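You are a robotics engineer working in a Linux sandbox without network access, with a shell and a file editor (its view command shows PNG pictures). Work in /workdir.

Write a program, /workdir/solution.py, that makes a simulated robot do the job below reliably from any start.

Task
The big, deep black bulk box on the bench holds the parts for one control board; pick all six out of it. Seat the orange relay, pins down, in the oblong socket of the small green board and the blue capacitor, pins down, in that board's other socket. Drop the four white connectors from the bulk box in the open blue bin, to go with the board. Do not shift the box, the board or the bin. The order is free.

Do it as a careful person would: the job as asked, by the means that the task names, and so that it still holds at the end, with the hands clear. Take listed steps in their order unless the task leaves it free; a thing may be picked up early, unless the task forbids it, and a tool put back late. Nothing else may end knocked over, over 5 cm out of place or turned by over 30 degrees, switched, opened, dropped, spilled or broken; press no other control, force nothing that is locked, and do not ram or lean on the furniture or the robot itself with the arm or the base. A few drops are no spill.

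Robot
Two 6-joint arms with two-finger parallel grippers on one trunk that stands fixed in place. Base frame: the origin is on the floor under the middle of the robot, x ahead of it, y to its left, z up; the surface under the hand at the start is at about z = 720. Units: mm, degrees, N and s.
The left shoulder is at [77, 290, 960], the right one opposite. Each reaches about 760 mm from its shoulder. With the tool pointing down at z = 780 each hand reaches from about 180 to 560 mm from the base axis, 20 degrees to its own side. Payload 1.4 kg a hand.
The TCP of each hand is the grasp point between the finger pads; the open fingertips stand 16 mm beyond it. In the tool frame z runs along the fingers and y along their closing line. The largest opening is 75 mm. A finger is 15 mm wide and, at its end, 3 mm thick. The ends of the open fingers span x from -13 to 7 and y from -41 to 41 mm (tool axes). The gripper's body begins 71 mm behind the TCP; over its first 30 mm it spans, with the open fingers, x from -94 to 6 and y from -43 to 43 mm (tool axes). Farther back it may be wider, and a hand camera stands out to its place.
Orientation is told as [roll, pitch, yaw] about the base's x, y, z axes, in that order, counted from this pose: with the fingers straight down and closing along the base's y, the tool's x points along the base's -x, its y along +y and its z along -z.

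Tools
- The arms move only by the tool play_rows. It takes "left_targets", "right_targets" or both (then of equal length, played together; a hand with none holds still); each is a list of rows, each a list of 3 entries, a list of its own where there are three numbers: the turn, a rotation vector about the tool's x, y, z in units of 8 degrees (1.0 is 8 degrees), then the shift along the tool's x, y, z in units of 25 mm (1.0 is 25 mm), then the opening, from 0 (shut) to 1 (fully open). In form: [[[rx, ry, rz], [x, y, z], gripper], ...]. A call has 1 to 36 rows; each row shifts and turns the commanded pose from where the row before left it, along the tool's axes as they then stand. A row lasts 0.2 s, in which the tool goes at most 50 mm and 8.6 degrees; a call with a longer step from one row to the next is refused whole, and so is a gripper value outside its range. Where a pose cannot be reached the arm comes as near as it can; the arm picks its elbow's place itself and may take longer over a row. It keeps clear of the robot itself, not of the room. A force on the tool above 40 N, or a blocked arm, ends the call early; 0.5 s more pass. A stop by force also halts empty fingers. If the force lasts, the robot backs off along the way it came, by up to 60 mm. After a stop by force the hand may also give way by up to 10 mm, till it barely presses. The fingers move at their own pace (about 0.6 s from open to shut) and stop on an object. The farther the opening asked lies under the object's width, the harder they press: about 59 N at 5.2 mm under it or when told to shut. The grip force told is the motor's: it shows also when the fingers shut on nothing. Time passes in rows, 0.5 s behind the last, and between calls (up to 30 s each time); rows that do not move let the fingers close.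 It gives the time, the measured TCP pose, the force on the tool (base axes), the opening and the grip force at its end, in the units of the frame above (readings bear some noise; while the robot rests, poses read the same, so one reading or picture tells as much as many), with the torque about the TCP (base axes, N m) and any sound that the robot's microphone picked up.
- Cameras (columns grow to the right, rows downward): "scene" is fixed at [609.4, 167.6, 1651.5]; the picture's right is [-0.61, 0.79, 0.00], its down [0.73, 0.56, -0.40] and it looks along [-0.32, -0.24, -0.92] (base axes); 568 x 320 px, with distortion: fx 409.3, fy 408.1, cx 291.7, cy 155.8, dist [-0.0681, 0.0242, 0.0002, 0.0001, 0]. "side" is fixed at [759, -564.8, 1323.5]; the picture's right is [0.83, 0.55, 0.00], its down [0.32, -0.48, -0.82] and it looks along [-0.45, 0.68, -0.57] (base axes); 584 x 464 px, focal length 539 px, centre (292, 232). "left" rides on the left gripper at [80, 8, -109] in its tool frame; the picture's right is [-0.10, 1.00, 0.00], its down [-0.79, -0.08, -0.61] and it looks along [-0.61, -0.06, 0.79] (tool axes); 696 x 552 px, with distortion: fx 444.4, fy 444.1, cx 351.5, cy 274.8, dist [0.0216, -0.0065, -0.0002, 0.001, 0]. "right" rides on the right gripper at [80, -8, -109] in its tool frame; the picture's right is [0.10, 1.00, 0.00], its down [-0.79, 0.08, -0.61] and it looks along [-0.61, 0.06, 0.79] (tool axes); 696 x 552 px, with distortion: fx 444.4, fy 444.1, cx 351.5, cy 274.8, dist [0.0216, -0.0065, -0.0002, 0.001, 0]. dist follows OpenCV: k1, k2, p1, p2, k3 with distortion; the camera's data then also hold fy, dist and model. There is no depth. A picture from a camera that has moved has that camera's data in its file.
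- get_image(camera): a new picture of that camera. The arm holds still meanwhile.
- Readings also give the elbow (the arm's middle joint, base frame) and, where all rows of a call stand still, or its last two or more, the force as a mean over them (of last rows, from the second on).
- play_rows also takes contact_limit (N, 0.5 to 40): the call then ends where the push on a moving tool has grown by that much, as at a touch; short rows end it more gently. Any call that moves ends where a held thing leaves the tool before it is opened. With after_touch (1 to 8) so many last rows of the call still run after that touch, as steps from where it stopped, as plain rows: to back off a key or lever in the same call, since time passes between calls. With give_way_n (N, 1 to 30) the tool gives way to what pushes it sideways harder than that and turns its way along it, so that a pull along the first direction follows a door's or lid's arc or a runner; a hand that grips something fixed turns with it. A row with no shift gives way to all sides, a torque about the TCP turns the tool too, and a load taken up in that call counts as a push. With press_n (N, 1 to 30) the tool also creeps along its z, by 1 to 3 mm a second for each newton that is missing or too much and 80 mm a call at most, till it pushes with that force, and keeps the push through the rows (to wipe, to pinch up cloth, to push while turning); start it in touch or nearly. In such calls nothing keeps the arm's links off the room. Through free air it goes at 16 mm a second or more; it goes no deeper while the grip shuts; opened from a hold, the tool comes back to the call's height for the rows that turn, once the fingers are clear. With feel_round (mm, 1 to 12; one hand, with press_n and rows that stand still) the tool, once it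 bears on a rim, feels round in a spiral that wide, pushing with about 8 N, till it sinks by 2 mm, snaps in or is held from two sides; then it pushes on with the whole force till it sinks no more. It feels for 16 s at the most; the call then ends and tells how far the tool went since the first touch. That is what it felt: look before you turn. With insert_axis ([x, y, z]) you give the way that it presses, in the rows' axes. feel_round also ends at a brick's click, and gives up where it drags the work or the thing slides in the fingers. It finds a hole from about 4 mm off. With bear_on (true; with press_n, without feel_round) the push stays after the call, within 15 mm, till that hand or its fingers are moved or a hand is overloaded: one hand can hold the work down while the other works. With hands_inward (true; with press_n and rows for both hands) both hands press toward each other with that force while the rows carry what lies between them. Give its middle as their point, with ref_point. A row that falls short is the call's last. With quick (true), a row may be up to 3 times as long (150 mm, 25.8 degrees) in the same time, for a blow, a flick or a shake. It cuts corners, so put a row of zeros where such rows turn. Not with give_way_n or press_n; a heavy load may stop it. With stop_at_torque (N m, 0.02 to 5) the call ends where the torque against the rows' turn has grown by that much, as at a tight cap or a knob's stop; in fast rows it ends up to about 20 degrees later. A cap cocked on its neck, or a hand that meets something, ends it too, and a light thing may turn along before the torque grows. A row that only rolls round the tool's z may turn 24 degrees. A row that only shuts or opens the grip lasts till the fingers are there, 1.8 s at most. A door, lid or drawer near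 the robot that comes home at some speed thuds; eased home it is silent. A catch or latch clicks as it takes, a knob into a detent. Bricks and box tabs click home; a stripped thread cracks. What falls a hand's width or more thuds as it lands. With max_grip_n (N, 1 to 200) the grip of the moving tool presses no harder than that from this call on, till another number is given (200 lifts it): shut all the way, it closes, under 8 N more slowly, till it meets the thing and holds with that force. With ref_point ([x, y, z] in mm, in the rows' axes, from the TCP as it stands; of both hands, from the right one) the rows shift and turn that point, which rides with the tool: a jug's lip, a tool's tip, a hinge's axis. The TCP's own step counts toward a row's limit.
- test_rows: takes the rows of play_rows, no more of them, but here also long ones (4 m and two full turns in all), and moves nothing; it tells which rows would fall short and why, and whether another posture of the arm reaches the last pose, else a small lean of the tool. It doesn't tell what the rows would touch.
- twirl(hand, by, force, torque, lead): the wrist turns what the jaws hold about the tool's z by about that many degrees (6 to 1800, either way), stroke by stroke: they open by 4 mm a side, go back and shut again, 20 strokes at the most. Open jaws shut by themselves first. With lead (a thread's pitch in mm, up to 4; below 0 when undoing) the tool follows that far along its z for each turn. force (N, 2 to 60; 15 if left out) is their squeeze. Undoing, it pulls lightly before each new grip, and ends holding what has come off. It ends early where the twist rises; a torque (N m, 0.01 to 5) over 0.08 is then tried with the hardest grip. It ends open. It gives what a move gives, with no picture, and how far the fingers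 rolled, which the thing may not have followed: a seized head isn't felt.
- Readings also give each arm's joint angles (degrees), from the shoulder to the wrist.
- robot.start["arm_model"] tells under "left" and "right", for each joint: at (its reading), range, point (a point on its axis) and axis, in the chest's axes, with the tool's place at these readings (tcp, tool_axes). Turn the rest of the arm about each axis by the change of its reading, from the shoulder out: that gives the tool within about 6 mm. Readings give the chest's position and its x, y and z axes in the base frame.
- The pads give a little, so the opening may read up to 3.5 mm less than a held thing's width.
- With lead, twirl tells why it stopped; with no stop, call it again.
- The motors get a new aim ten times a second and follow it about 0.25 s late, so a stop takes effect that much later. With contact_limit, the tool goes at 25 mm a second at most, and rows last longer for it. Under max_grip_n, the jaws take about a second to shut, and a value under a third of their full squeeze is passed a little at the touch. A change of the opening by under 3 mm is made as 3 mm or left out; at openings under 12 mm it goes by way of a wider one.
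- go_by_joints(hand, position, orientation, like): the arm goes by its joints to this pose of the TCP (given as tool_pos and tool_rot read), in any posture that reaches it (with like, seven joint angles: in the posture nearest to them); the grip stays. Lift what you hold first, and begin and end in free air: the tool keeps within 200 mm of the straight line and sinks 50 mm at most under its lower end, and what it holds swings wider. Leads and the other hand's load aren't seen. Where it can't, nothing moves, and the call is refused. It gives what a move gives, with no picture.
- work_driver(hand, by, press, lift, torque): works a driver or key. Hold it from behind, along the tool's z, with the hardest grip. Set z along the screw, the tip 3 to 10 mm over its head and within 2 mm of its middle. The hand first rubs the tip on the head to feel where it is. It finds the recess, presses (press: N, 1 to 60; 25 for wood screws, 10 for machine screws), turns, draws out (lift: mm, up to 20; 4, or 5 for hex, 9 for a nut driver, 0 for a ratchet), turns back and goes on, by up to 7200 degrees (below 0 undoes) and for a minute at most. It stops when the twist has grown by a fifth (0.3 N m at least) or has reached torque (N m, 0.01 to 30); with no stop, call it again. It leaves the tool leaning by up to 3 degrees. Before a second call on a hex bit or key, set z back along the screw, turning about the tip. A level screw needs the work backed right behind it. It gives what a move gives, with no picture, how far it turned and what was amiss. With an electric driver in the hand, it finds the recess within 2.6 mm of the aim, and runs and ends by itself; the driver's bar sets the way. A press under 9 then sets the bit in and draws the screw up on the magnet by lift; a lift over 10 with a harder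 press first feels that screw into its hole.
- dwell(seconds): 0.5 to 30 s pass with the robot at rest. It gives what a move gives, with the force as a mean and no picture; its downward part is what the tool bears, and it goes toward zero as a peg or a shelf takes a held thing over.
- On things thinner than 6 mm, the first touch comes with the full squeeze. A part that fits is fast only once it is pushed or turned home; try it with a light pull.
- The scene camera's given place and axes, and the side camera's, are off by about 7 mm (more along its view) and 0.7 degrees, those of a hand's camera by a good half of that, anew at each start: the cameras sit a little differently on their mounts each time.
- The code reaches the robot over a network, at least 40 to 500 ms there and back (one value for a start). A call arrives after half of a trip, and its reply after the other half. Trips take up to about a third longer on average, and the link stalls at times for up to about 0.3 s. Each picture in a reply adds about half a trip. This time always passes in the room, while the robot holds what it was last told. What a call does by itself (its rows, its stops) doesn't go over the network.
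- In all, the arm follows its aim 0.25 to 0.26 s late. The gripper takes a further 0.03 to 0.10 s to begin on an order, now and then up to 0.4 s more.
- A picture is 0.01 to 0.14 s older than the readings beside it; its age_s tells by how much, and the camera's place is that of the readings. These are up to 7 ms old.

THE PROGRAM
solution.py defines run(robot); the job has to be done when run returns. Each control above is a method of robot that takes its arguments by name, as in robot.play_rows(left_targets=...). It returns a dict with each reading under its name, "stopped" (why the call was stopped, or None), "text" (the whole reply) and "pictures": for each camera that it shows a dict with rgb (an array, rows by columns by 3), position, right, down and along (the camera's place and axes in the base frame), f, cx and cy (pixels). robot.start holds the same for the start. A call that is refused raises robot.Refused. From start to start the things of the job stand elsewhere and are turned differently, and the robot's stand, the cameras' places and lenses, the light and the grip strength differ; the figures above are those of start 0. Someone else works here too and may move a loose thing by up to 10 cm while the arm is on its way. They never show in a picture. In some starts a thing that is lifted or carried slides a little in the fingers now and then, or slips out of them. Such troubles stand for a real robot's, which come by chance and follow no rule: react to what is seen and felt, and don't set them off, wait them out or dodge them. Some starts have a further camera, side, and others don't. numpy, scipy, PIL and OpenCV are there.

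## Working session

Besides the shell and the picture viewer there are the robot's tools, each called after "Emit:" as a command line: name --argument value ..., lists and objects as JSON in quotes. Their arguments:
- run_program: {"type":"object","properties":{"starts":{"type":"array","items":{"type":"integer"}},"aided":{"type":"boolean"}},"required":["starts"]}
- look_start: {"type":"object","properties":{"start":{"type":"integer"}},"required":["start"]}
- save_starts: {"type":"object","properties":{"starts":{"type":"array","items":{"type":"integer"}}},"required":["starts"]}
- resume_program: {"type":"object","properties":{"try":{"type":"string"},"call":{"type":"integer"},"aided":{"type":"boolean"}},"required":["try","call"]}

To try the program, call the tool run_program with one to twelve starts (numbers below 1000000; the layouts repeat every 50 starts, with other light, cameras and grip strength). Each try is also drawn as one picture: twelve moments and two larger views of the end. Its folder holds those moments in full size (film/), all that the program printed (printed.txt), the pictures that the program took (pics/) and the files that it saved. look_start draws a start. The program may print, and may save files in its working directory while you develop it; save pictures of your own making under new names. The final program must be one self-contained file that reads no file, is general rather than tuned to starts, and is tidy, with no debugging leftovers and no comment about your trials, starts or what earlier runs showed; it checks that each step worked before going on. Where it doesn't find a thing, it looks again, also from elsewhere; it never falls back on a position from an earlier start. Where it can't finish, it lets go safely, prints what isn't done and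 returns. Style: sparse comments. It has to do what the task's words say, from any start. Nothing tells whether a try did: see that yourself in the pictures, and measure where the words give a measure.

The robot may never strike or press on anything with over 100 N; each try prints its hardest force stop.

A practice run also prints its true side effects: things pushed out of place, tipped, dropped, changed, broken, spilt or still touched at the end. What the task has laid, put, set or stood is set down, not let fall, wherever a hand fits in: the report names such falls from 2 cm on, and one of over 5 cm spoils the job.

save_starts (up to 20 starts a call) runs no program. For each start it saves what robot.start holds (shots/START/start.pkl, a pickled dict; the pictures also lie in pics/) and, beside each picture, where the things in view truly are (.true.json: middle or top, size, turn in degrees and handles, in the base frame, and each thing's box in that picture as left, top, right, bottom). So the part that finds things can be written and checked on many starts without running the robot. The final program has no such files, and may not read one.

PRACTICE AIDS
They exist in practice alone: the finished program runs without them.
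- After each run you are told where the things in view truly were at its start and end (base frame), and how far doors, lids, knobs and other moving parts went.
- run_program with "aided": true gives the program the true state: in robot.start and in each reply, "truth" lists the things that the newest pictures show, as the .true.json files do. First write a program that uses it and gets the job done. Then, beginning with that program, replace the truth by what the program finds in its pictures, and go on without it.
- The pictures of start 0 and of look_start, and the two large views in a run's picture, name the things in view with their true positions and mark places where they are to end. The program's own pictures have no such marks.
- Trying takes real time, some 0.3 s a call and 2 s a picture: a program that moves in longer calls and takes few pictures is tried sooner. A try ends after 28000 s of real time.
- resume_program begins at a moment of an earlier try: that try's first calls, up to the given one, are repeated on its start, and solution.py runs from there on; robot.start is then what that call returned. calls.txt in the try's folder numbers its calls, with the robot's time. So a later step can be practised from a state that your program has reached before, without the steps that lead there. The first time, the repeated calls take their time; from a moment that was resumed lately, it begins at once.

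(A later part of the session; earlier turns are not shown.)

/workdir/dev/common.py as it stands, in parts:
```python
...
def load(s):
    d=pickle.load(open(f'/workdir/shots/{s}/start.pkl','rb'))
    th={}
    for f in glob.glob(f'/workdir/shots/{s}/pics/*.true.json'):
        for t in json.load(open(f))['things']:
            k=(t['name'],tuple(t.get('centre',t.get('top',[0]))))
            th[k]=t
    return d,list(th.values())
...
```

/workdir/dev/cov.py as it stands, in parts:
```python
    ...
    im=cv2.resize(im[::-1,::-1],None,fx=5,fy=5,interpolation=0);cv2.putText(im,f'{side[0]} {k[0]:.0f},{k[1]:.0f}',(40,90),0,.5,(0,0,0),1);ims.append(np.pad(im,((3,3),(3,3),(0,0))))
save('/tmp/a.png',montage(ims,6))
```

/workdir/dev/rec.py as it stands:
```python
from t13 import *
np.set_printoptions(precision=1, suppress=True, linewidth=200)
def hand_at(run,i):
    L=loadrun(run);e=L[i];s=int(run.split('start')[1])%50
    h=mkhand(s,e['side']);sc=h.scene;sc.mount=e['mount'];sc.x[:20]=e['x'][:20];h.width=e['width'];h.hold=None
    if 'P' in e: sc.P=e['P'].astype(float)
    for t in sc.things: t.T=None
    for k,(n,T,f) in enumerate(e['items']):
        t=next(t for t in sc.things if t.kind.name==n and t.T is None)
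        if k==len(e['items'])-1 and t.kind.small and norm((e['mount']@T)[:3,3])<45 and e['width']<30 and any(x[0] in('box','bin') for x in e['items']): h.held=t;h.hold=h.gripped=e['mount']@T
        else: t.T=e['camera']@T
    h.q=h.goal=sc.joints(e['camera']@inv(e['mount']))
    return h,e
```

Emit:
run_program --starts '[40,41,42,43,44,45,46,47,48,49]'

```text
start 40: the program ran to its end; ended at 388 s after 210 calls; force stops 0; side effects: none; picture: runs/026_start40/film.png
truly, at the start (base frame, mm): orange relay middle [360.0, 105.0, 736.0], turned -90.0 degrees; green board relay socket top [268.0, -133.0, 728.0], turned 62.0 degrees; blue capacitor middle [420.0, 105.0, 738.0], turned -90.0 degrees; green board capacitor socket top [296.0, -80.0, 728.0], turned 62.0 degrees; white connector middle [420.0, 200.0, 732.0], turned -70.0 degrees; blue parts bin middle [595.0, 10.0, 745.0], turned -90.0 degrees; white connector middle [425.0, 160.0, 732.0], turned -20.0 degrees; white connector middle [365.0, 200.0, 732.0], turned -90.0 degrees; white connector middle [360.0, 160.0, 732.0], turned -45.0 degrees; black bulk box middle [380.0, 160.0, 762.0], turned 0.0 degrees; green control board middle [295.0, -108.0, 727.0], turned 62.0 degrees; parts scale tare button middle [554.0, 285.0, 739.0], slid to -0.0 (shut 0.0, open 2.0); board brush middle [560.0, 180.0, 736.0], turned 0.0 degrees; job card middle [400.0, 500.0, 720.0], turned -90.0 degrees; flux remover spray button middle [670.0, 185.0, 862.0], slid to -0.0 (shut 0.0, open 3.0); sponge middle [580.0, -160.0, 736.0]
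truly, at the end (base frame, mm): orange relay middle [266.0, -132.0, 737.0], turned -118.0 degrees; green board relay socket top [267.0, -133.0, 725.0], turned 62.0 degrees; blue capacitor middle [294.0, -81.0, 742.0], turned 51.0 degrees; green board capacitor socket top [296.0, -80.0, 728.0], turned 62.0 degrees; white connector middle [609.0, 21.0, 732.0], turned 97.0 degrees; blue parts bin middle [595.0, 10.0, 745.0], turned -90.0 degrees; white connector middle [562.0, 36.0, 731.0], turned -126.0 degrees; white connector middle [582.0, -54.0, 732.0], turned -117.0 degrees; white connector middle [585.0, -18.0, 732.0], turned 90.0 degrees; blue wiping cloth middle [482.0, -542.0, 801.0], its own corners [[360.0, -416.0, 801.0], [355.0, -655.0, 802.0], [597.0, -662.0, 801.0], [601.0, -423.0, 801.0]], 100% lying open; job card middle [400.0, 500.0, 720.0], turned -90.0 degrees; black bulk box middle [380.0, 160.0, 762.0], turned 0.0 degrees; parts scale tare button middle [554.0, 285.0, 739.0], slid to -0.0 (shut 0.0, open 2.0); green control board middle [294.0, -108.0, 727.0], turned 62.0 degrees; board brush middle [560.0, 180.0, 736.0], turned 0.0 degrees; top cabinet drawer middle [474.0, -540.0, 670.0], slid to 0.0 (shut 0.0, open 420.0)
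truly, parts that move: parts scale tare button slides from 0 (shut) to 2 (open) mm: -0 at the start, -0 to -0 on the way, -0 at the end; flux remover spray button slides from 0 (shut) to 3 (open) mm: -0 at the start, -0 to -0 on the way, -0 at the end; top cabinet drawer slides from 0 (shut) to 420 (open) mm: 0 at the start, 0 to 0 on the way, 0 at the end; print button slides from 0 (shut) to 3 (open) mm: -0 at the start, -0 to -0 on the way, -0 at the end; label printer switch turns from 0 (shut) to 60 (open) degrees: 0 at the start, 0 to 0 on the way, 0 at the end

start 41: the program ran to its end; ended at 388 s after 226 calls; force stops 0; side effects: none; picture: runs/026_start41/film.png
truly, at the start (base frame, mm): orange relay middle [310.0, 105.0, 736.0], turned -90.0 degrees; green board relay socket top [313.0, -175.0, 728.0], turned 10.0 degrees; blue capacitor middle [370.0, 105.0, 738.0], turned -90.0 degrees; green board capacitor socket top [372.0, -165.0, 728.0], turned 10.0 degrees; white connector middle [370.0, 200.0, 732.0], turned -70.0 degrees; blue parts bin middle [545.0, 10.0, 745.0], turned -90.0 degrees; white connector middle [375.0, 160.0, 732.0], turned -20.0 degrees; white connector middle [315.0, 200.0, 732.0], turned -90.0 degrees; white connector middle [310.0, 160.0, 732.0], turned -45.0 degrees; black bulk box middle [330.0, 160.0, 762.0], turned 0.0 degrees; parts scale tare button middle [504.0, 285.0, 739.0], slid to -0.0 (shut 0.0, open 2.0); green control board middle [350.0, -181.0, 727.0], turned 10.0 degrees; board brush middle [510.0, 180.0, 736.0], turned 0.0 degrees; flux remover spray button middle [620.0, 185.0, 862.0], slid to -0.0 (shut 0.0, open 3.0); job card middle [350.0, 500.0, 720.0], turned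 -90.0 degrees; flux remover can middle [620.0, 185.0, 785.0], turned -90.0 degrees
truly, at the end (base frame, mm): orange relay middle [314.0, -175.0, 740.0], turned -170.0 degrees; green board relay socket top [314.0, -175.0, 728.0], turned 10.0 degrees; blue capacitor middle [373.0, -164.0, 742.0], turned -141.0 degrees; green board capacitor socket top [373.0, -165.0, 728.0], turned 10.0 degrees; white connector middle [570.0, 64.0, 732.0], turned 71.0 degrees; blue parts bin middle [545.0, 10.0, 745.0], turned -90.0 degrees; white connector middle [550.0, 33.0, 732.0], turned -91.0 degrees; white connector middle [535.0, -46.0, 732.0], turned -113.0 degrees; white connector middle [533.0, -10.0, 733.0], turned 82.0 degrees; blue wiping cloth middle [432.0, -542.0, 801.0], its own corners [[310.0, -416.0, 801.0], [305.0, -655.0, 802.0], [547.0, -662.0, 801.0], [551.0, -423.0, 801.0]], 100% lying open; parts scale tare button middle [504.0, 285.0, 739.0], slid to -0.0 (shut 0.0, open 2.0); green control board middle [350.0, -181.0, 727.0], turned 10.0 degrees; job card middle [350.0, 500.0, 720.0], turned -90.0 degrees; black bulk box middle [328.0, 162.0, 762.0], turned 0.0 degrees; board brush middle [510.0, 180.0, 736.0], turned 0.0 degrees; flux remover spray button middle [620.0, 185.0, 862.0], slid to -0.0 (shut 0.0, open 3.0)
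truly, parts that move: parts scale tare button slides from 0 (shut) to 2 (open) mm: -0 at the start, -0 to -0 on the way, -0 at the end; flux remover spray button slides from 0 (shut) to 3 (open) mm: -0 at the start, -0 to -0 on the way, -0 at the end; print button slides from 0 (shut) to 3 (open) mm: -0 at the start, -0 to -0 on the way, -0 at the end; label printer switch turns from 0 (shut) to 60 (open) degrees: 0 at the start, 0 to 0 on the way, 0 at the end; top cabinet drawer slides from 0 (shut) to 420 (open) mm: 0 at the start, 0 to 0 on the way, 0 at the end; label printer lid turns from 0 (shut) to 100 (open) degrees: -0 at the start, -0 to -0 on the way, -0 at the end

start 42: the program ran to its end; ended at 1018 s after 586 calls; force stops 0; side effects: connector is still touched; picture: runs/026_start42/film.png
truly, at the start (base frame, mm): orange relay middle [360.0, 105.0, 736.0], turned -90.0 degrees; green board relay socket top [264.0, -153.0, 728.0], turned 32.0 degrees; blue capacitor middle [420.0, 105.0, 738.0], turned -90.0 degrees; green board capacitor socket top [315.0, -122.0, 728.0], turned 32.0 degrees; white connector middle [420.0, 200.0, 732.0], turned -70.0 degrees; blue parts bin middle [595.0, 10.0, 745.0], turned -90.0 degrees; white connector middle [425.0, 160.0, 732.0], turned -20.0 degrees; white connector middle [365.0, 200.0, 732.0], turned -90.0 degrees; white connector middle [360.0, 160.0, 732.0], turned -45.0 degrees; black bulk box middle [380.0, 160.0, 762.0], turned 0.0 degrees; green control board middle [300.0, -145.0, 727.0], turned 32.0 degrees; board brush middle [560.0, 180.0, 736.0], turned 0.0 degrees; parts scale tare button middle [554.0, 285.0, 739.0], slid to -0.0 (shut 0.0, open 2.0);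 flux remover spray button middle [670.0, 185.0, 862.0], slid to -0.0 (shut 0.0, open 3.0); job card middle [400.0, 500.0, 720.0], turned -90.0 degrees; flux remover can middle [670.0, 185.0, 785.0], turned -90.0 degrees
truly, at the end (base frame, mm): orange relay middle [262.0, -153.0, 737.0], turned 33.0 degrees; green board relay socket top [264.0, -153.0, 725.0], turned 32.0 degrees; blue capacitor middle [312.0, -121.0, 742.0], turned 98.0 degrees; green board capacitor socket top [315.0, -122.0, 728.0], turned 32.0 degrees; white connector middle [480.0, 243.0, 732.0], turned -73.0 degrees; blue parts bin middle [595.0, 10.0, 745.0], turned -90.0 degrees; white connector middle [311.0, 80.0, 732.0], turned 134.0 degrees; white connector middle [358.0, 117.0, 733.0], turned 28.0 degrees; white connector middle [351.0, -313.0, 947.0], turned -12.0 degrees; blue wiping cloth middle [482.0, -542.0, 801.0], its own corners [[359.0, -416.0, 801.0], [355.0, -655.0, 802.0], [596.0, -662.0, 801.0], [601.0, -423.0, 801.0]], 100% lying open; job card middle [400.0, 500.0, 720.0], turned -90.0 degrees; black bulk box middle [381.0, 161.0, 762.0], turned 0.0 degrees; green control board middle [300.0, -145.0, 727.0], turned 32.0 degrees; parts scale tare button middle [554.0, 285.0, 739.0], slid to -0.0 (shut 0.0, open 2.0); board brush middle [560.0, 180.0, 736.0], turned 0.0 degrees; top cabinet drawer middle [474.0, -540.0, 670.0], slid to 0.0 (shut 0.0, open 420.0)
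truly, parts that move: parts scale tare button slides from 0 (shut) to 2 (open) mm: -0 at the start, -0 to -0 on the way, -0 at the end; flux remover spray button slides from 0 (shut) to 3 (open) mm: -0 at the start, -0 to -0 on the way, -0 at the end; top cabinet drawer slides from 0 (shut) to 420 (open) mm: 0 at the start, 0 to 0 on the way, 0 at the end; print button slides from 0 (shut) to 3 (open) mm: -0 at the start, -0 to -0 on the way, -0 at the end; label printer switch turns from 0 (shut) to 60 (open) degrees: 0 at the start, 0 to 0 on the way, 0 at the end
Not done: 3 x connector not in place (the fingers miss the connector).

start 43: the program ran to its end; ended at 332 s after 190 calls; force stops 0; side effects: none; picture: runs/026_start43/film.png
truly, at the start (base frame, mm): orange relay middle [310.0, 55.0, 736.0], turned -90.0 degrees; green board relay socket top [241.0, -188.0, 728.0], turned 104.0 degrees; blue capacitor middle [370.0, 55.0, 738.0], turned -90.0 degrees; green board capacitor socket top [226.0, -130.0, 728.0], turned 104.0 degrees; white connector middle [370.0, 150.0, 732.0], turned -70.0 degrees; blue parts bin middle [545.0, -40.0, 745.0], turned -90.0 degrees; white connector middle [375.0, 110.0, 732.0], turned -20.0 degrees; white connector middle [315.0, 150.0, 732.0], turned -90.0 degrees; white connector middle [310.0, 110.0, 732.0], turned -45.0 degrees; green control board middle [244.0, -151.0, 727.0], turned 104.0 degrees; black bulk box middle [330.0, 110.0, 762.0], turned 0.0 degrees; sponge middle [530.0, -210.0, 736.0]; board brush middle [510.0, 130.0, 736.0], turned 0.0 degrees; flux remover spray button middle [620.0, 135.0, 862.0], slid to -0.0 (shut 0.0, open 3.0); parts scale tare button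 middle [504.0, 235.0, 739.0], slid to -0.0 (shut 0.0, open 2.0); flux remover can middle [620.0, 135.0, 785.0], turned -90.0 degrees
truly, at the end (base frame, mm): orange relay middle [240.0, -188.0, 740.0], turned -76.0 degrees; green board relay socket top [241.0, -188.0, 728.0], turned 104.0 degrees; blue capacitor middle [226.0, -131.0, 742.0], turned -136.0 degrees; green board capacitor socket top [226.0, -130.0, 728.0], turned 104.0 degrees; white connector middle [545.0, -2.0, 732.0], turned -96.0 degrees; blue parts bin middle [545.0, -40.0, 745.0], turned -90.0 degrees; white connector middle [556.0, -102.0, 732.0], turned -114.0 degrees; white connector middle [544.0, -81.0, 731.0], turned -172.0 degrees; white connector middle [555.0, -44.0, 731.0], turned 13.0 degrees; job card middle [350.0, 450.0, 720.0], turned -90.0 degrees; parts scale tare button middle [504.0, 235.0, 739.0], slid to -0.0 (shut 0.0, open 2.0); blue wiping cloth middle [432.0, -592.0, 801.0], its own corners [[310.0, -466.0, 801.0], [305.0, -705.0, 802.0], [547.0, -712.0, 801.0], [551.0, -473.0, 801.0]], 100% lying open; black bulk box middle [330.0, 110.0, 762.0], turned 0.0 degrees; green control board middle [244.0, -151.0, 727.0], turned 104.0 degrees; sponge middle [530.0, -210.0, 736.0]; blue ink pad middle [350.0, 600.0, 726.0], turned -90.0 degrees
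truly, parts that move: flux remover spray button slides from 0 (shut) to 3 (open) mm: -0 at the start, -0 to -0 on the way, -0 at the end; parts scale tare button slides from 0 (shut) to 2 (open) mm: -0 at the start, -0 to -0 on the way, -0 at the end; print button slides from 0 (shut) to 3 (open) mm: -0 at the start, -0 to -0 on the way, -0 at the end; label printer switch turns from 0 (shut) to 60 (open) degrees: 0 at the start, 0 to 0 on the way, 0 at the end

start 44: the program ran to its end; ended at 364 s after 175 calls; force stops 0; side effects: none; picture: runs/026_start44/film.png
truly, at the start (base frame, mm): orange relay middle [360.0, 5.0, 736.0], turned -90.0 degrees; green board relay socket top [352.0, -205.0, 728.0], turned 95.0 degrees; blue capacitor middle [420.0, 5.0, 738.0], turned -90.0 degrees; green board capacitor socket top [347.0, -145.0, 728.0], turned 95.0 degrees; white connector middle [420.0, 100.0, 732.0], turned -70.0 degrees; blue parts bin middle [595.0, -90.0, 745.0], turned -90.0 degrees; white connector middle [425.0, 60.0, 732.0], turned -20.0 degrees; white connector middle [365.0, 100.0, 732.0], turned -90.0 degrees; white connector middle [360.0, 60.0, 732.0], turned -45.0 degrees; green control board middle [361.0, -169.0, 727.0], turned 95.0 degrees; black bulk box middle [380.0, 60.0, 762.0], turned 0.0 degrees; parts scale tare button middle [554.0, 185.0, 739.0], slid to -0.0 (shut 0.0, open 2.0); board brush middle [560.0, 80.0, 736.0], turned 0.0 degrees; job card middle [400.0, 400.0, 720.0], turned -90.0 degrees; flux remover spray button middle [670.0, 85.0, 862.0], slid to -0.0 (shut 0.0, open 3.0); parts scale middle [640.0, 240.0, 729.0], turned -90.0 degrees
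truly, at the end (base frame, mm): orange relay middle [351.0, -206.0, 740.0], turned -85.0 degrees; green board relay socket top [352.0, -205.0, 728.0], turned 95.0 degrees; blue capacitor middle [347.0, -145.0, 742.0], turned 69.0 degrees; green board capacitor socket top [347.0, -145.0, 728.0], turned 95.0 degrees; white connector middle [584.0, -115.0, 732.0], turned -167.0 degrees; blue parts bin middle [595.0, -90.0, 745.0], turned -90.0 degrees; white connector middle [586.0, -80.0, 732.0], turned 103.0 degrees; white connector middle [620.0, -162.0, 732.0], turned -94.0 degrees; white connector middle [578.0, -160.0, 732.0], turned 104.0 degrees; job card middle [400.0, 400.0, 720.0], turned -90.0 degrees; green control board middle [361.0, -169.0, 727.0], turned 95.0 degrees; blue ink pad middle [400.0, 550.0, 726.0], turned -90.0 degrees; sponge middle [580.0, -260.0, 736.0]; parts scale tare button middle [554.0, 185.0, 739.0], slid to -0.0 (shut 0.0, open 2.0); blue wiping cloth middle [482.0, -642.0, 801.0], its own corners [[359.0, -516.0, 801.0], [355.0, -755.0, 802.0], [596.0, -762.0, 801.0], [601.0, -523.0, 801.0]], 100% lying open; black bulk box middle [380.0, 60.0, 762.0], turned 0.0 degrees
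truly, parts that move: parts scale tare button slides from 0 (shut) to 2 (open) mm: -0 at the start, -0 to -0 on the way, -0 at the end; flux remover spray button slides from 0 (shut) to 3 (open) mm: -0 at the start, -0 to -0 on the way, -0 at the end; print button slides from 0 (shut) to 3 (open) mm: -0 at the start, -0 to -0 on the way, -0 at the end; label printer switch turns from 0 (shut) to 60 (open) degrees: 0 at the start, 0 to 0 on the way, 0 at the end

start 45: the program ran to its end; ended at 521 s after 234 calls; force stops 0; side effects: none; picture: runs/026_start45/film.png
truly, at the start (base frame, mm): orange relay middle [410.0, 55.0, 736.0], turned -90.0 degrees; green board relay socket top [420.0, -162.0, 728.0], turned 99.0 degrees; blue capacitor middle [470.0, 55.0, 738.0], turned -90.0 degrees; green board capacitor socket top [411.0, -102.0, 728.0], turned 99.0 degrees; white connector middle [470.0, 150.0, 732.0], turned -70.0 degrees; blue parts bin middle [645.0, -40.0, 745.0], turned -90.0 degrees; white connector middle [475.0, 110.0, 732.0], turned -20.0 degrees; white connector middle [415.0, 150.0, 732.0], turned -90.0 degrees; white connector middle [410.0, 110.0, 732.0], turned -45.0 degrees; black bulk box middle [430.0, 110.0, 762.0], turned 0.0 degrees; green control board middle [427.0, -125.0, 727.0], turned 99.0 degrees; parts scale tare button middle [604.0, 235.0, 739.0], slid to -0.0 (shut 0.0, open 2.0); job card middle [450.0, 450.0, 720.0], turned -90.0 degrees; board brush middle [610.0, 130.0, 736.0], turned 0.0 degrees; flux remover spray button middle [720.0, 135.0, 862.0], slid to -0.0 (shut 0.0, open 3.0); sponge middle [630.0, -210.0, 736.0]
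truly, at the end (base frame, mm): orange relay middle [421.0, -161.0, 740.0], turned -82.0 degrees; green board relay socket top [420.0, -161.0, 728.0], turned 99.0 degrees; blue capacitor middle [411.0, -103.0, 742.0], turned 47.0 degrees; green board capacitor socket top [411.0, -102.0, 728.0], turned 99.0 degrees; white connector middle [651.0, -46.0, 732.0], turned 68.0 degrees; blue parts bin middle [645.0, -40.0, 745.0], turned -90.0 degrees; white connector middle [641.0, -67.0, 732.0], turned -164.0 degrees; white connector middle [605.0, -122.0, 731.0], turned 17.0 degrees; white connector middle [669.0, -80.0, 731.0], turned 20.0 degrees; job card middle [450.0, 450.0, 720.0], turned -90.0 degrees; green control board middle [427.0, -125.0, 727.0], turned 99.0 degrees; black bulk box middle [430.0, 110.0, 762.0], turned 0.0 degrees; blue wiping cloth middle [532.0, -592.0, 801.0], its own corners [[409.0, -466.0, 801.0], [405.0, -705.0, 802.0], [646.0, -712.0, 801.0], [651.0, -473.0, 801.0]], 100% lying open; parts scale tare button middle [604.0, 235.0, 739.0], slid to -0.0 (shut 0.0, open 2.0); sponge middle [630.0, -210.0, 736.0]; board brush middle [610.0, 130.0, 736.0], turned 0.0 degrees
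truly, parts that move: parts scale tare button slides from 0 (shut) to 2 (open) mm: -0 at the start, -0 to -0 on the way, -0 at the end; flux remover spray button slides from 0 (shut) to 3 (open) mm: -0 at the start, -0 to -0 on the way, -0 at the end; print button slides from 0 (shut) to 3 (open) mm: -0 at the start, -0 to -0 on the way, -0 at the end; label printer switch turns from 0 (shut) to 60 (open) degrees: 0 at the start, 0 to 0 on the way, 0 at the end; top cabinet drawer slides from 0 (shut) to 420 (open) mm: 0 at the start, 0 to 0 on the way, 0 at the end

start 46: the program ran to its end; ended at 351 s after 199 calls; force stops 0; side effects: none; picture: runs/026_start46/film.png
truly, at the start (base frame, mm): orange relay middle [310.0, 55.0, 736.0], turned -90.0 degrees; green board relay socket top [295.0, -236.0, 728.0], turned -177.0 degrees; blue capacitor middle [370.0, 55.0, 738.0], turned -90.0 degrees; green board capacitor socket top [236.0, -239.0, 728.0], turned -177.0 degrees; white connector middle [370.0, 150.0, 732.0], turned -70.0 degrees; blue parts bin middle [545.0, -40.0, 745.0], turned -90.0 degrees; white connector middle [375.0, 110.0, 732.0], turned -20.0 degrees; white connector middle [315.0, 150.0, 732.0], turned -90.0 degrees; white connector middle [310.0, 110.0, 732.0], turned -45.0 degrees; green control board middle [260.0, -226.0, 727.0], turned -177.0 degrees; black bulk box middle [330.0, 110.0, 762.0], turned 0.0 degrees; sponge middle [530.0, -210.0, 736.0]; board brush middle [510.0, 130.0, 736.0], turned 0.0 degrees; parts scale tare button middle [504.0, 235.0, 739.0], slid to -0.0 (shut 0.0, open 2.0); flux remover spray button middle [620.0, 135.0, 862.0], slid to -0.0 (shut 0.0, open 3.0); flux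 remover can middle [620.0, 135.0, 785.0], turned -90.0 degrees
truly, at the end (base frame, mm): orange relay middle [297.0, -237.0, 740.0], turned -177.0 degrees; green board relay socket top [295.0, -236.0, 728.0], turned -177.0 degrees; blue capacitor middle [236.0, -240.0, 742.0], turned -127.0 degrees; green board capacitor socket top [236.0, -239.0, 728.0], turned -177.0 degrees; white connector middle [544.0, 7.0, 732.0], turned -117.0 degrees; blue parts bin middle [545.0, -40.0, 745.0], turned -90.0 degrees; white connector middle [561.0, -101.0, 732.0], turned -126.0 degrees; white connector middle [549.0, -78.0, 732.0], turned -102.0 degrees; white connector middle [533.0, -27.0, 732.0], turned 84.0 degrees; job card middle [350.0, 450.0, 720.0], turned -90.0 degrees; green control board middle [260.0, -226.0, 727.0], turned -177.0 degrees; parts scale tare button middle [504.0, 235.0, 739.0], slid to -0.0 (shut 0.0, open 2.0); blue wiping cloth middle [432.0, -592.0, 801.0], its own corners [[309.0, -466.0, 801.0], [305.0, -705.0, 802.0], [546.0, -712.0, 801.0], [551.0, -473.0, 801.0]], 100% lying open; sponge middle [530.0, -210.0, 736.0]; black bulk box middle [330.0, 110.0, 762.0], turned 0.0 degrees; blue ink pad middle [350.0, 600.0, 726.0], turned -90.0 degrees
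truly, parts that move: parts scale tare button slides from 0 (shut) to 2 (open) mm: -0 at the start, -0 to -0 on the way, -0 at the end; flux remover spray button slides from 0 (shut) to 3 (open) mm: -0 at the start, -0 to -0 on the way, -0 at the end; print button slides from 0 (shut) to 3 (open) mm: -0 at the start, -0 to -0 on the way, -0 at the end; label printer switch turns from 0 (shut) to 60 (open) degrees: 0 at the start, 0 to 0 on the way, 0 at the end

start 47: the program ran to its end; ended at 382 s after 220 calls; force stops 0; side effects: none; picture: runs/026_start47/film.png
truly, at the start (base frame, mm): orange relay middle [360.0, 55.0, 736.0], turned -90.0 degrees; green board relay socket top [318.0, -259.0, 728.0], turned 129.0 degrees; blue capacitor middle [420.0, 55.0, 738.0], turned -90.0 degrees; green board capacitor socket top [281.0, -212.0, 728.0], turned 129.0 degrees; white connector middle [420.0, 150.0, 732.0], turned -70.0 degrees; blue parts bin middle [595.0, -40.0, 745.0], turned -90.0 degrees; white connector middle [425.0, 110.0, 732.0], turned -20.0 degrees; white connector middle [365.0, 150.0, 732.0], turned -90.0 degrees; white connector middle [360.0, 110.0, 732.0], turned -45.0 degrees; green control board middle [306.0, -224.0, 727.0], turned 129.0 degrees; black bulk box middle [380.0, 110.0, 762.0], turned 0.0 degrees; sponge middle [580.0, -210.0, 736.0]; board brush middle [560.0, 130.0, 736.0], turned 0.0 degrees; parts scale tare button middle [554.0, 235.0, 739.0], slid to -0.0 (shut 0.0, open 2.0); flux remover spray button middle [670.0, 135.0, 862.0], slid to -0.0 (shut 0.0, open 3.0); job card middle [400.0, 450.0, 720.0], turned -90.0 degrees
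truly, at the end (base frame, mm): orange relay middle [319.0, -261.0, 737.0], turned -51.0 degrees; green board relay socket top [318.0, -260.0, 725.0], turned 129.0 degrees; blue capacitor middle [281.0, -214.0, 742.0], turned 120.0 degrees; green board capacitor socket top [281.0, -213.0, 728.0], turned 129.0 degrees; white connector middle [579.0, -66.0, 733.0], turned -2.0 degrees; blue parts bin middle [595.0, -40.0, 745.0], turned -90.0 degrees; white connector middle [636.0, -68.0, 732.0], turned -118.0 degrees; white connector middle [590.0, -102.0, 732.0], turned -48.0 degrees; white connector middle [596.0, -34.0, 732.0], turned 7.0 degrees; green control board middle [306.0, -225.0, 727.0], turned 129.0 degrees; job card middle [400.0, 450.0, 720.0], turned -90.0 degrees; blue wiping cloth middle [482.0, -592.0, 801.0], its own corners [[359.0, -466.0, 801.0], [355.0, -705.0, 802.0], [596.0, -712.0, 801.0], [601.0, -473.0, 801.0]], 100% lying open; black bulk box middle [380.0, 110.0, 762.0], turned 0.0 degrees; parts scale tare button middle [554.0, 235.0, 739.0], slid to -0.0 (shut 0.0, open 2.0); blue ink pad middle [400.0, 600.0, 726.0], turned -90.0 degrees; sponge middle [580.0, -210.0, 736.0]
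truly, parts that move: parts scale tare button slides from 0 (shut) to 2 (open) mm: -0 at the start, -0 to -0 on the way, -0 at the end; flux remover spray button slides from 0 (shut) to 3 (open) mm: -0 at the start, -0 to -0 on the way, -0 at the end; top cabinet drawer slides from 0 (shut) to 420 (open) mm: 0 at the start, 0 to 0 on the way, 0 at the end; print button slides from 0 (shut) to 3 (open) mm: -0 at the start, -0 to -0 on the way, -0 at the end; label printer switch turns from 0 (shut) to 60 (open) degrees: 0 at the start, 0 to 0 on the way, 0 at the end

start 48: the program ran to its end; ended at 882 s after 438 calls; force stops 0; side effects: none; picture: runs/026_start48/film.png
truly, at the start (base frame, mm): orange relay middle [410.0, 105.0, 736.0], turned -90.0 degrees; green board relay socket top [374.0, -100.0, 728.0], turned 38.0 degrees; blue capacitor middle [470.0, 105.0, 738.0], turned -90.0 degrees; green board capacitor socket top [421.0, -63.0, 728.0], turned 38.0 degrees; white connector middle [470.0, 200.0, 732.0], turned -70.0 degrees; blue parts bin middle [645.0, 10.0, 745.0], turned -90.0 degrees; white connector middle [475.0, 160.0, 732.0], turned -20.0 degrees; white connector middle [415.0, 200.0, 732.0], turned -90.0 degrees; white connector middle [410.0, 160.0, 732.0], turned -45.0 degrees; green control board middle [409.0, -88.0, 727.0], turned 38.0 degrees; black bulk box middle [430.0, 160.0, 762.0], turned 0.0 degrees; parts scale tare button middle [604.0, 285.0, 739.0], slid to -0.0 (shut 0.0, open 2.0); board brush middle [610.0, 180.0, 736.0], turned 0.0 degrees; job card middle [450.0, 500.0, 720.0], turned -90.0 degrees; flux remover spray button middle [720.0, 185.0, 862.0], slid to -0.0 (shut 0.0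, open 3.0); sponge middle [630.0, -160.0, 736.0]
truly, at the end (base frame, mm): orange relay middle [373.0, -100.0, 740.0], turned -142.0 degrees; green board relay socket top [374.0, -100.0, 728.0], turned 38.0 degrees; blue capacitor middle [420.0, -64.0, 742.0], turned -169.0 degrees; green board capacitor socket top [421.0, -63.0, 728.0], turned 38.0 degrees; white connector middle [692.0, -12.0, 732.0], turned 79.0 degrees; blue parts bin middle [645.0, 10.0, 745.0], turned -90.0 degrees; white connector middle [545.0, 136.0, 732.0], turned -34.0 degrees; white connector middle [660.0, -32.0, 732.0], turned 27.0 degrees; white connector middle [654.0, -65.0, 732.0], turned 82.0 degrees; black bulk box middle [443.0, 163.0, 762.0], turned 2.0 degrees; job card middle [450.0, 500.0, 720.0], turned -90.0 degrees; blue wiping cloth middle [532.0, -542.0, 801.0], its own corners [[409.0, -416.0, 801.0], [405.0, -655.0, 802.0], [646.0, -662.0, 801.0], [651.0, -423.0, 801.0]], 100% lying open; parts scale tare button middle [604.0, 285.0, 739.0], slid to -0.0 (shut 0.0, open 2.0); green control board middle [409.0, -88.0, 727.0], turned 38.0 degrees; board brush middle [610.0, 180.0, 736.0], turned 0.0 degrees; top cabinet drawer middle [524.0, -540.0, 670.0], slid to 0.0 (shut 0.0, open 420.0)
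truly, parts that move: parts scale tare button slides from 0 (shut) to 2 (open) mm: -0 at the start, -0 to -0 on the way, -0 at the end; flux remover spray button slides from 0 (shut) to 3 (open) mm: -0 at the start, -0 to -0 on the way, -0 at the end; top cabinet drawer slides from 0 (shut) to 420 (open) mm: 0 at the start, 0 to 0 on the way, 0 at the end; print button slides from 0 (shut) to 3 (open) mm: -0 at the start, -0 to -0 on the way, -0 at the end; label printer switch turns from 0 (shut) to 60 (open) degrees: 0 at the start, 0 to 0 on the way, 0 at the end
Not done: 1 x connector not in place (the fingers do not hold the connector).

start 49: the program ran to its end; ended at 425 s after 243 calls; force stops 0; side effects: none; picture: runs/026_start49/film.png
truly, at the start (base frame, mm): orange relay middle [410.0, 55.0, 736.0], turned -90.0 degrees; green board relay socket top [370.0, -161.0, 728.0], turned -25.0 degrees; blue capacitor middle [470.0, 55.0, 738.0], turned -90.0 degrees; green board capacitor socket top [425.0, -187.0, 728.0], turned -25.0 degrees; white connector middle [470.0, 150.0, 732.0], turned -70.0 degrees; blue parts bin middle [645.0, -40.0, 745.0], turned -90.0 degrees; white connector middle [475.0, 110.0, 732.0], turned -20.0 degrees; white connector middle [415.0, 150.0, 732.0], turned -90.0 degrees; white connector middle [410.0, 110.0, 732.0], turned -45.0 degrees; green control board middle [397.0, -187.0, 727.0], turned -25.0 degrees; black bulk box middle [430.0, 110.0, 762.0], turned 0.0 degrees; parts scale tare button middle [604.0, 235.0, 739.0], slid to -0.0 (shut 0.0, open 2.0); sponge middle [630.0, -210.0, 736.0]; board brush middle [610.0, 130.0, 736.0], turned 0.0 degrees; job card middle [450.0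, 450.0, 720.0], turned -90.0 degrees
truly, at the end (base frame, mm): orange relay middle [370.0, -160.0, 740.0], turned -25.0 degrees; green board relay socket top [371.0, -161.0, 728.0], turned -25.0 degrees; blue capacitor middle [424.0, -186.0, 742.0], turned -138.0 degrees; green board capacitor socket top [425.0, -187.0, 728.0], turned -25.0 degrees; white connector middle [618.0, -61.0, 732.0], turned -80.0 degrees; blue parts bin middle [645.0, -40.0, 745.0], turned -90.0 degrees; white connector middle [640.0, -42.0, 732.0], turned -14.0 degrees; white connector middle [647.0, -73.0, 733.0], turned -105.0 degrees; white connector middle [662.0, -66.0, 731.0], turned -91.0 degrees; job card middle [450.0, 450.0, 720.0], turned -90.0 degrees; green control board middle [397.0, -187.0, 727.0], turned -25.0 degrees; black bulk box middle [430.0, 110.0, 762.0], turned 0.0 degrees; blue wiping cloth middle [532.0, -592.0, 801.0], its own corners [[409.0, -466.0, 801.0], [405.0, -705.0, 802.0], [646.0, -712.0, 801.0], [651.0, -473.0, 801.0]], 100% lying open; parts scale tare button middle [604.0, 235.0, 739.0], slid to -0.0 (shut 0.0, open 2.0); sponge middle [630.0, -210.0, 736.0]; board brush middle [610.0, 130.0, 736.0], turned 0.0 degrees
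truly, parts that move: parts scale tare button slides from 0 (shut) to 2 (open) mm: -0 at the start, -0 to -0 on the way, -0 at the end; top cabinet drawer slides from 0 (shut) to 420 (open) mm: 0 at the start, 0 to 0 on the way, 0 at the end; flux remover spray button slides from 0 (shut) to 3 (open) mm: -0 at the start, -0 to -0 on the way, -0 at the end; print button slides from 0 (shut) to 3 (open) mm: -0 at the start, -0 to -0 on the way, -0 at the end; label printer switch turns from 0 (shut) to 60 (open) degrees: 0 at the start, 0 to 0 on the way, 0 at the end
```

```bash
cd /workdir/runs/026_start42; ls; ls pics | head; ls pics | wc -l; head -c 1500 calls.txt; echo; cat printed.txt; cat pics/$(ls pics | grep json | sed -n 10p); cat ../../dev/rp.py | head -30
```

```text
calls.txt
film
film.png
pics
printed.txt
solution.py
000_left.json
000_left.png
000_right.json
000_right.png
000_scene.json
000_scene.png
000_side.json
000_side.png
002_right.json
002_right.png
506
1 3.3 s play_rows
2 3.3 s get_image
3 8.7 s play_rows
4 8.8 s get_image
5 16.4 s play_rows
6 16.4 s get_image
7 18.7 s play_rows
8 18.8 s get_image
9 25.5 s play_rows
10 25.6 s get_image
11 28.4 s play_rows
12 28.5 s get_image
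13 31.2 s play_rows
14 31.2 s get_image
15 34.8 s play_rows
16 34.8 s get_image
17 41.0 s play_rows
18 41.0 s get_image
19 47.0 s play_rows
20 47.1 s get_image
21 49.7 s play_rows
22 49.8 s get_image
23 52.3 s play_rows
24 52.4 s get_image
25 55.4 s play_rows
26 57.6 s play_rows
27 57.6 s get_image
28 59.8 s play_rows
29 61.8 s play_rows
30 61.9 s get_image
31 64.6 s play_rows
32 72.4 s play_rows
33 73.2 s play_rows
34 73.3 s get_image
35 76.2 s play_rows
36 76.2 s get_image
37 78.2 s play_rows
38 78.2 s get_image
39 80.5 s play_rows
40 82.7 s play_rows
41 82.8 s get_image
42 85.1 s play_rows
43 87.3 s play_rows
44 89.5 s play_rows
45 89.5 s get_image
46 91.6 s play_rows
47 91.7 s get_image
48 93.4 s play_rows
49 95.7 s play_rows
50 95.7 s get_image
51 98.3 s play_rows
52 102.5 s play_rows
53 102.6 s get_image
54 105.2 s play_rows
55 105.2 s get_image
56 107.5 s play_rows
57 107.6 s get_image
58 110.4 s play_rows
59 110.4 s get_image
60 112.7 s play_rows
61 114.7 s play_rows
62 114.8 s get_image
63 117.7 s play_rows
64 123.7 s play_rows
65 123.8 s get_image
66 126.7 s play_rows
67 126.8 s get_image
68 128.7 s play_rows
69 128.8 s get_image
70 131.1 s play_rows
71 133.2 s play_rows
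72 133.3 s get_image
73 135.4 s play_rows
74 135.5 s get_image
75 137.8 s
Not done: 3 x connector not in place (the fingers miss the connector).
{"position": [463.2, 109.9, 946.8], "right": [-0.1516, -0.9876, -0.0409], "down": [-0.9017, 0.1213, 0.415], "along": [-0.4048, 0.0998, -0.9089], "f": 444.4, "cx": 351.5, "cy": 274.8, "fy": 444.1, "dist": [0.0216, -0.0065, -0.0002, 0.001, 0], "model": "radial", "age_s": 0.036}# replay of logged pictures through the present perception
from rec import *
from multiprocessing import Pool
def go(a):
    run,_,n=a.partition(':');L=loadrun(run)[:int(n or 999)];s=int(run.split('start')[1])%50;H={};out=[];cv2.setNumThreads(1);t0=time.time()
    for i,e in enumerate(L):
        first=e['side'] not in H
        if first:
            h=H[e['side']]=mkhand(s,e['side']);h.scene.mount=e['mount'];h.looked_from=h.q
            st,_=load(s);h.told_mount=inv(h.aim)@told_pose(st['pictures'][e['side']])
            for t in h.scene.things:t.T=None
        h=H[e['side']];sc=h.scene;h.cast=e['cast'];h.width=e['width']
        n,T,_=e['items'][-1] if e['items'] else ('',0,0)
        held=e.get('held',n in('relay','capacitor','connector') and e['width']<29 and norm((e['mount']@T)[:3,3])<45 and abs(apply(e['mount']@T,KN[n].middle)[1])<1)
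        if held:
            if not h.held:
                h.held=min([t for t in sc.parts if t.kind.name==n],key=lambda t:100 if t.T is None else norm(t.middle-(e['camera']@T)[:3,3]));h.held.T=None
            h.hold=h.gripped=e['mount']@T
        else: h.held=None
        was=[t.T is not None for t in sc.things]
        lk=h.take_in({**e['pic'],'rgb':cv2.imdecode(e['pic']['rgb'],-1)});high=lk.camera[2,3]>960
        out+=[f"{i}-{t.kind.name[:3]}" for t,w in zip(sc.things,was) if w and t.T is None and t.kind is not CONNECTOR]
        was=[t.T is not None for t in sc.things]
        if high:
            for t in (sc.board,sc.box,sc.bin)[:2 if first else 3] if e['side']=='right' else (sc.box,):
                if t.T is None: lk.find_large(t)
        if not held:
            h.spot_parts(lk)
            if high:
              for k in (RELAY,CAPACITOR,CONNECTOR):
```

View /workdir/runs/026_start42/film.png

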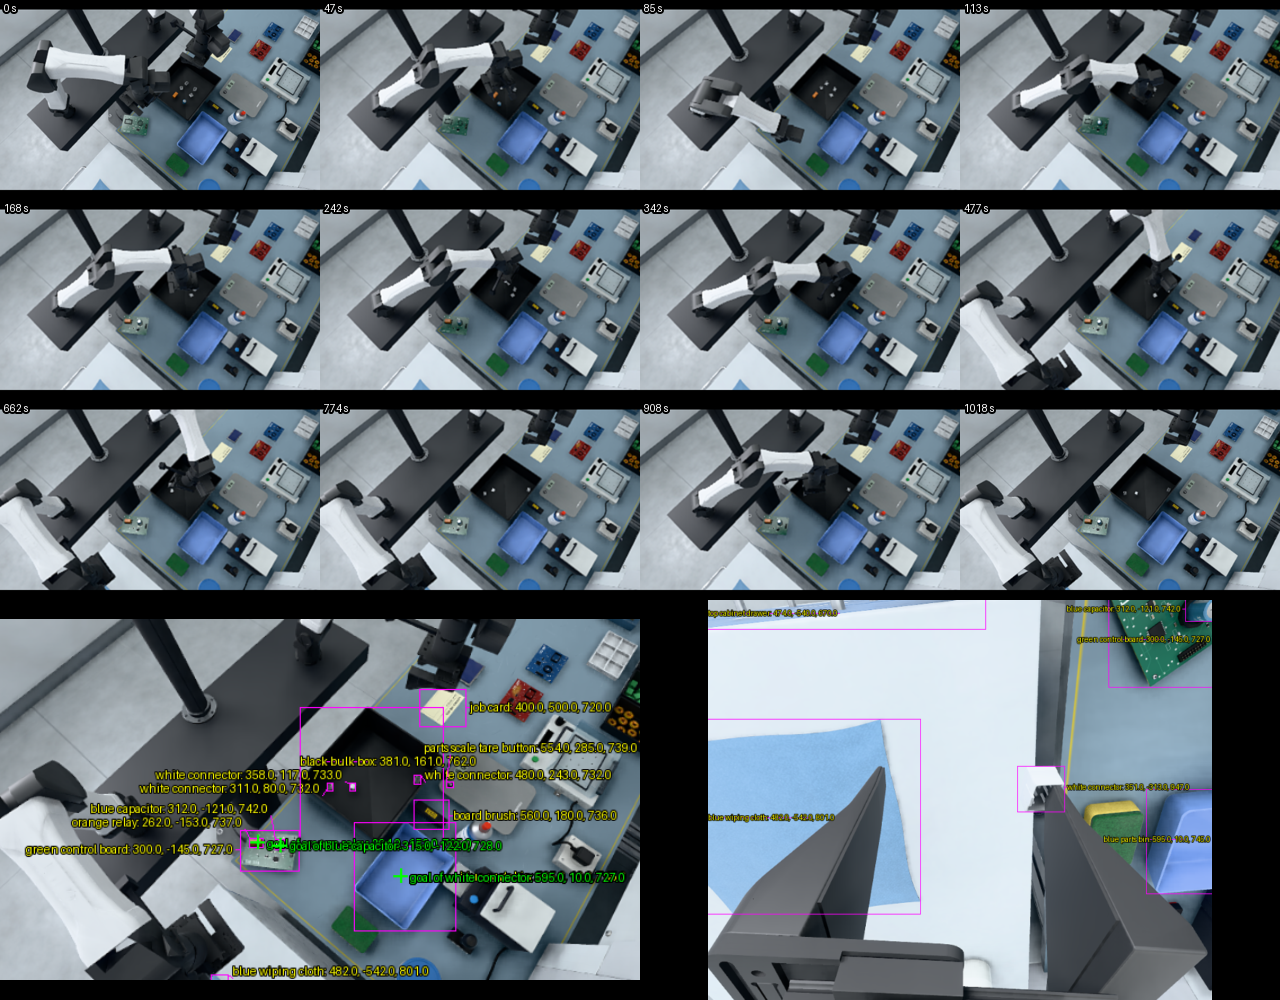

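```bash
cd /workdir/dev; cat > pv.py <<'E'
# pv.py run from to scale cols [side] : montage of the program's own pictures
import sys,glob,cv2,json,numpy as np
r,a,b,sc,cols=sys.argv[1],int(sys.argv[2]),int(sys.argv[3]),float(sys.argv[4]),int(sys.argv[5]);ims=[]
for f in sorted(glob.glob(f'/workdir/runs/{r}/pics/*.png')):
    n=int(f.split('/')[-1].split('_')[0])
    if a<=n<=b and ('left' in f or 'right' in f):
        im=cv2.imread(f)[:470];im=np.uint8(255*(im/255)**.8);im=cv2.resize(im,None,fx=sc,fy=sc,interpolation=cv2.INTER_AREA)
        p=json.load(open(f[:-3]+'json'))['position'];cv2.putText(im,f"{f.split('/')[-1][:5]} {np.round(p).astype(int)}",(3,12),0,.42,(0,255,255),1);ims.append(im)
while len(ims)%cols: ims.append(0*ims[0])
cv2.imwrite('/tmp/a.png',np.vstack([np.hstack(ims[i:i+cols]) for i in range(0,len(ims),cols)]))
E
python pv.py 026_start42 84 122 0.45 4
```

```text
(no output)
```

View /tmp/a.png

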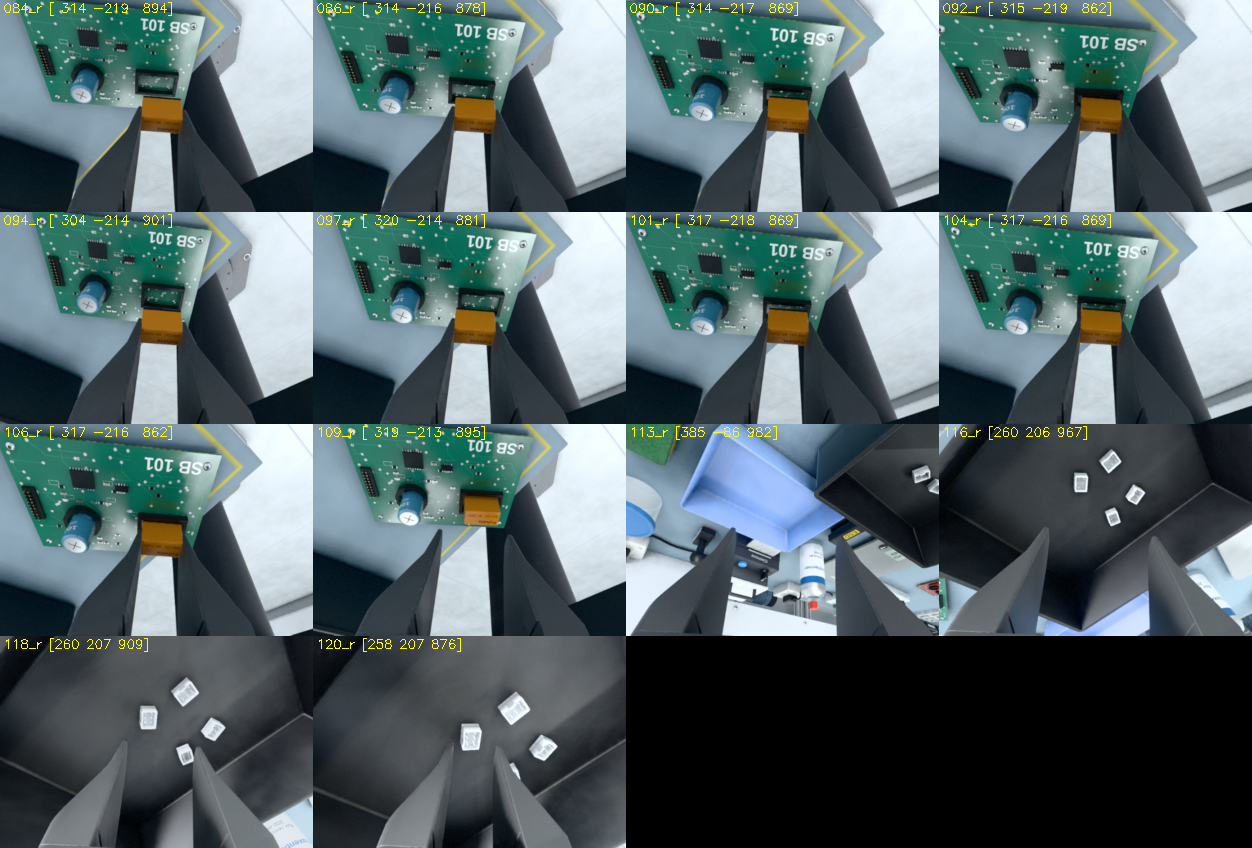

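```bash
cd /workdir/dev; python pv.py 026_start42 120 160 0.45 4; sed -n 116,160p ../runs/026_start42/calls.txt | tr '\n' ';'
```

```text
116 209.3 s play_rows;117 209.4 s get_image;118 212.4 s play_rows;119 212.4 s get_image;120 214.9 s play_rows;121 215.0 s get_image;122 217.8 s play_rows;123 220.0 s play_rows;124 220.1 s get_image;125 222.4 s play_rows;126 222.4 s get_image;127 225.7 s play_rows;128 225.8 s get_image;129 230.0 s play_rows;130 230.0 s get_image;131 232.7 s play_rows;132 232.7 s get_image;133 235.8 s play_rows;134 235.9 s get_image;135 239.1 s play_rows;136 239.1 s get_image;137 242.0 s play_rows;138 242.1 s get_image;139 245.3 s play_rows;140 247.5 s play_rows;141 247.6 s get_image;142 251.5 s play_rows;143 251.5 s get_image;144 254.4 s play_rows;145 254.5 s get_image;146 257.0 s play_rows;147 257.1 s get_image;148 259.4 s play_rows;149 259.5 s get_image;150 262.1 s play_rows;151 264.4 s play_rows;152 264.4 s get_image;153 266.9 s play_rows;154 267.0 s get_image;155 269.7 s play_rows;156 271.8 s play_rows;157 271.9 s get_image;158 275.6 s play_rows;159 275.7 s get_image;160 279.0 s play_rows;
```

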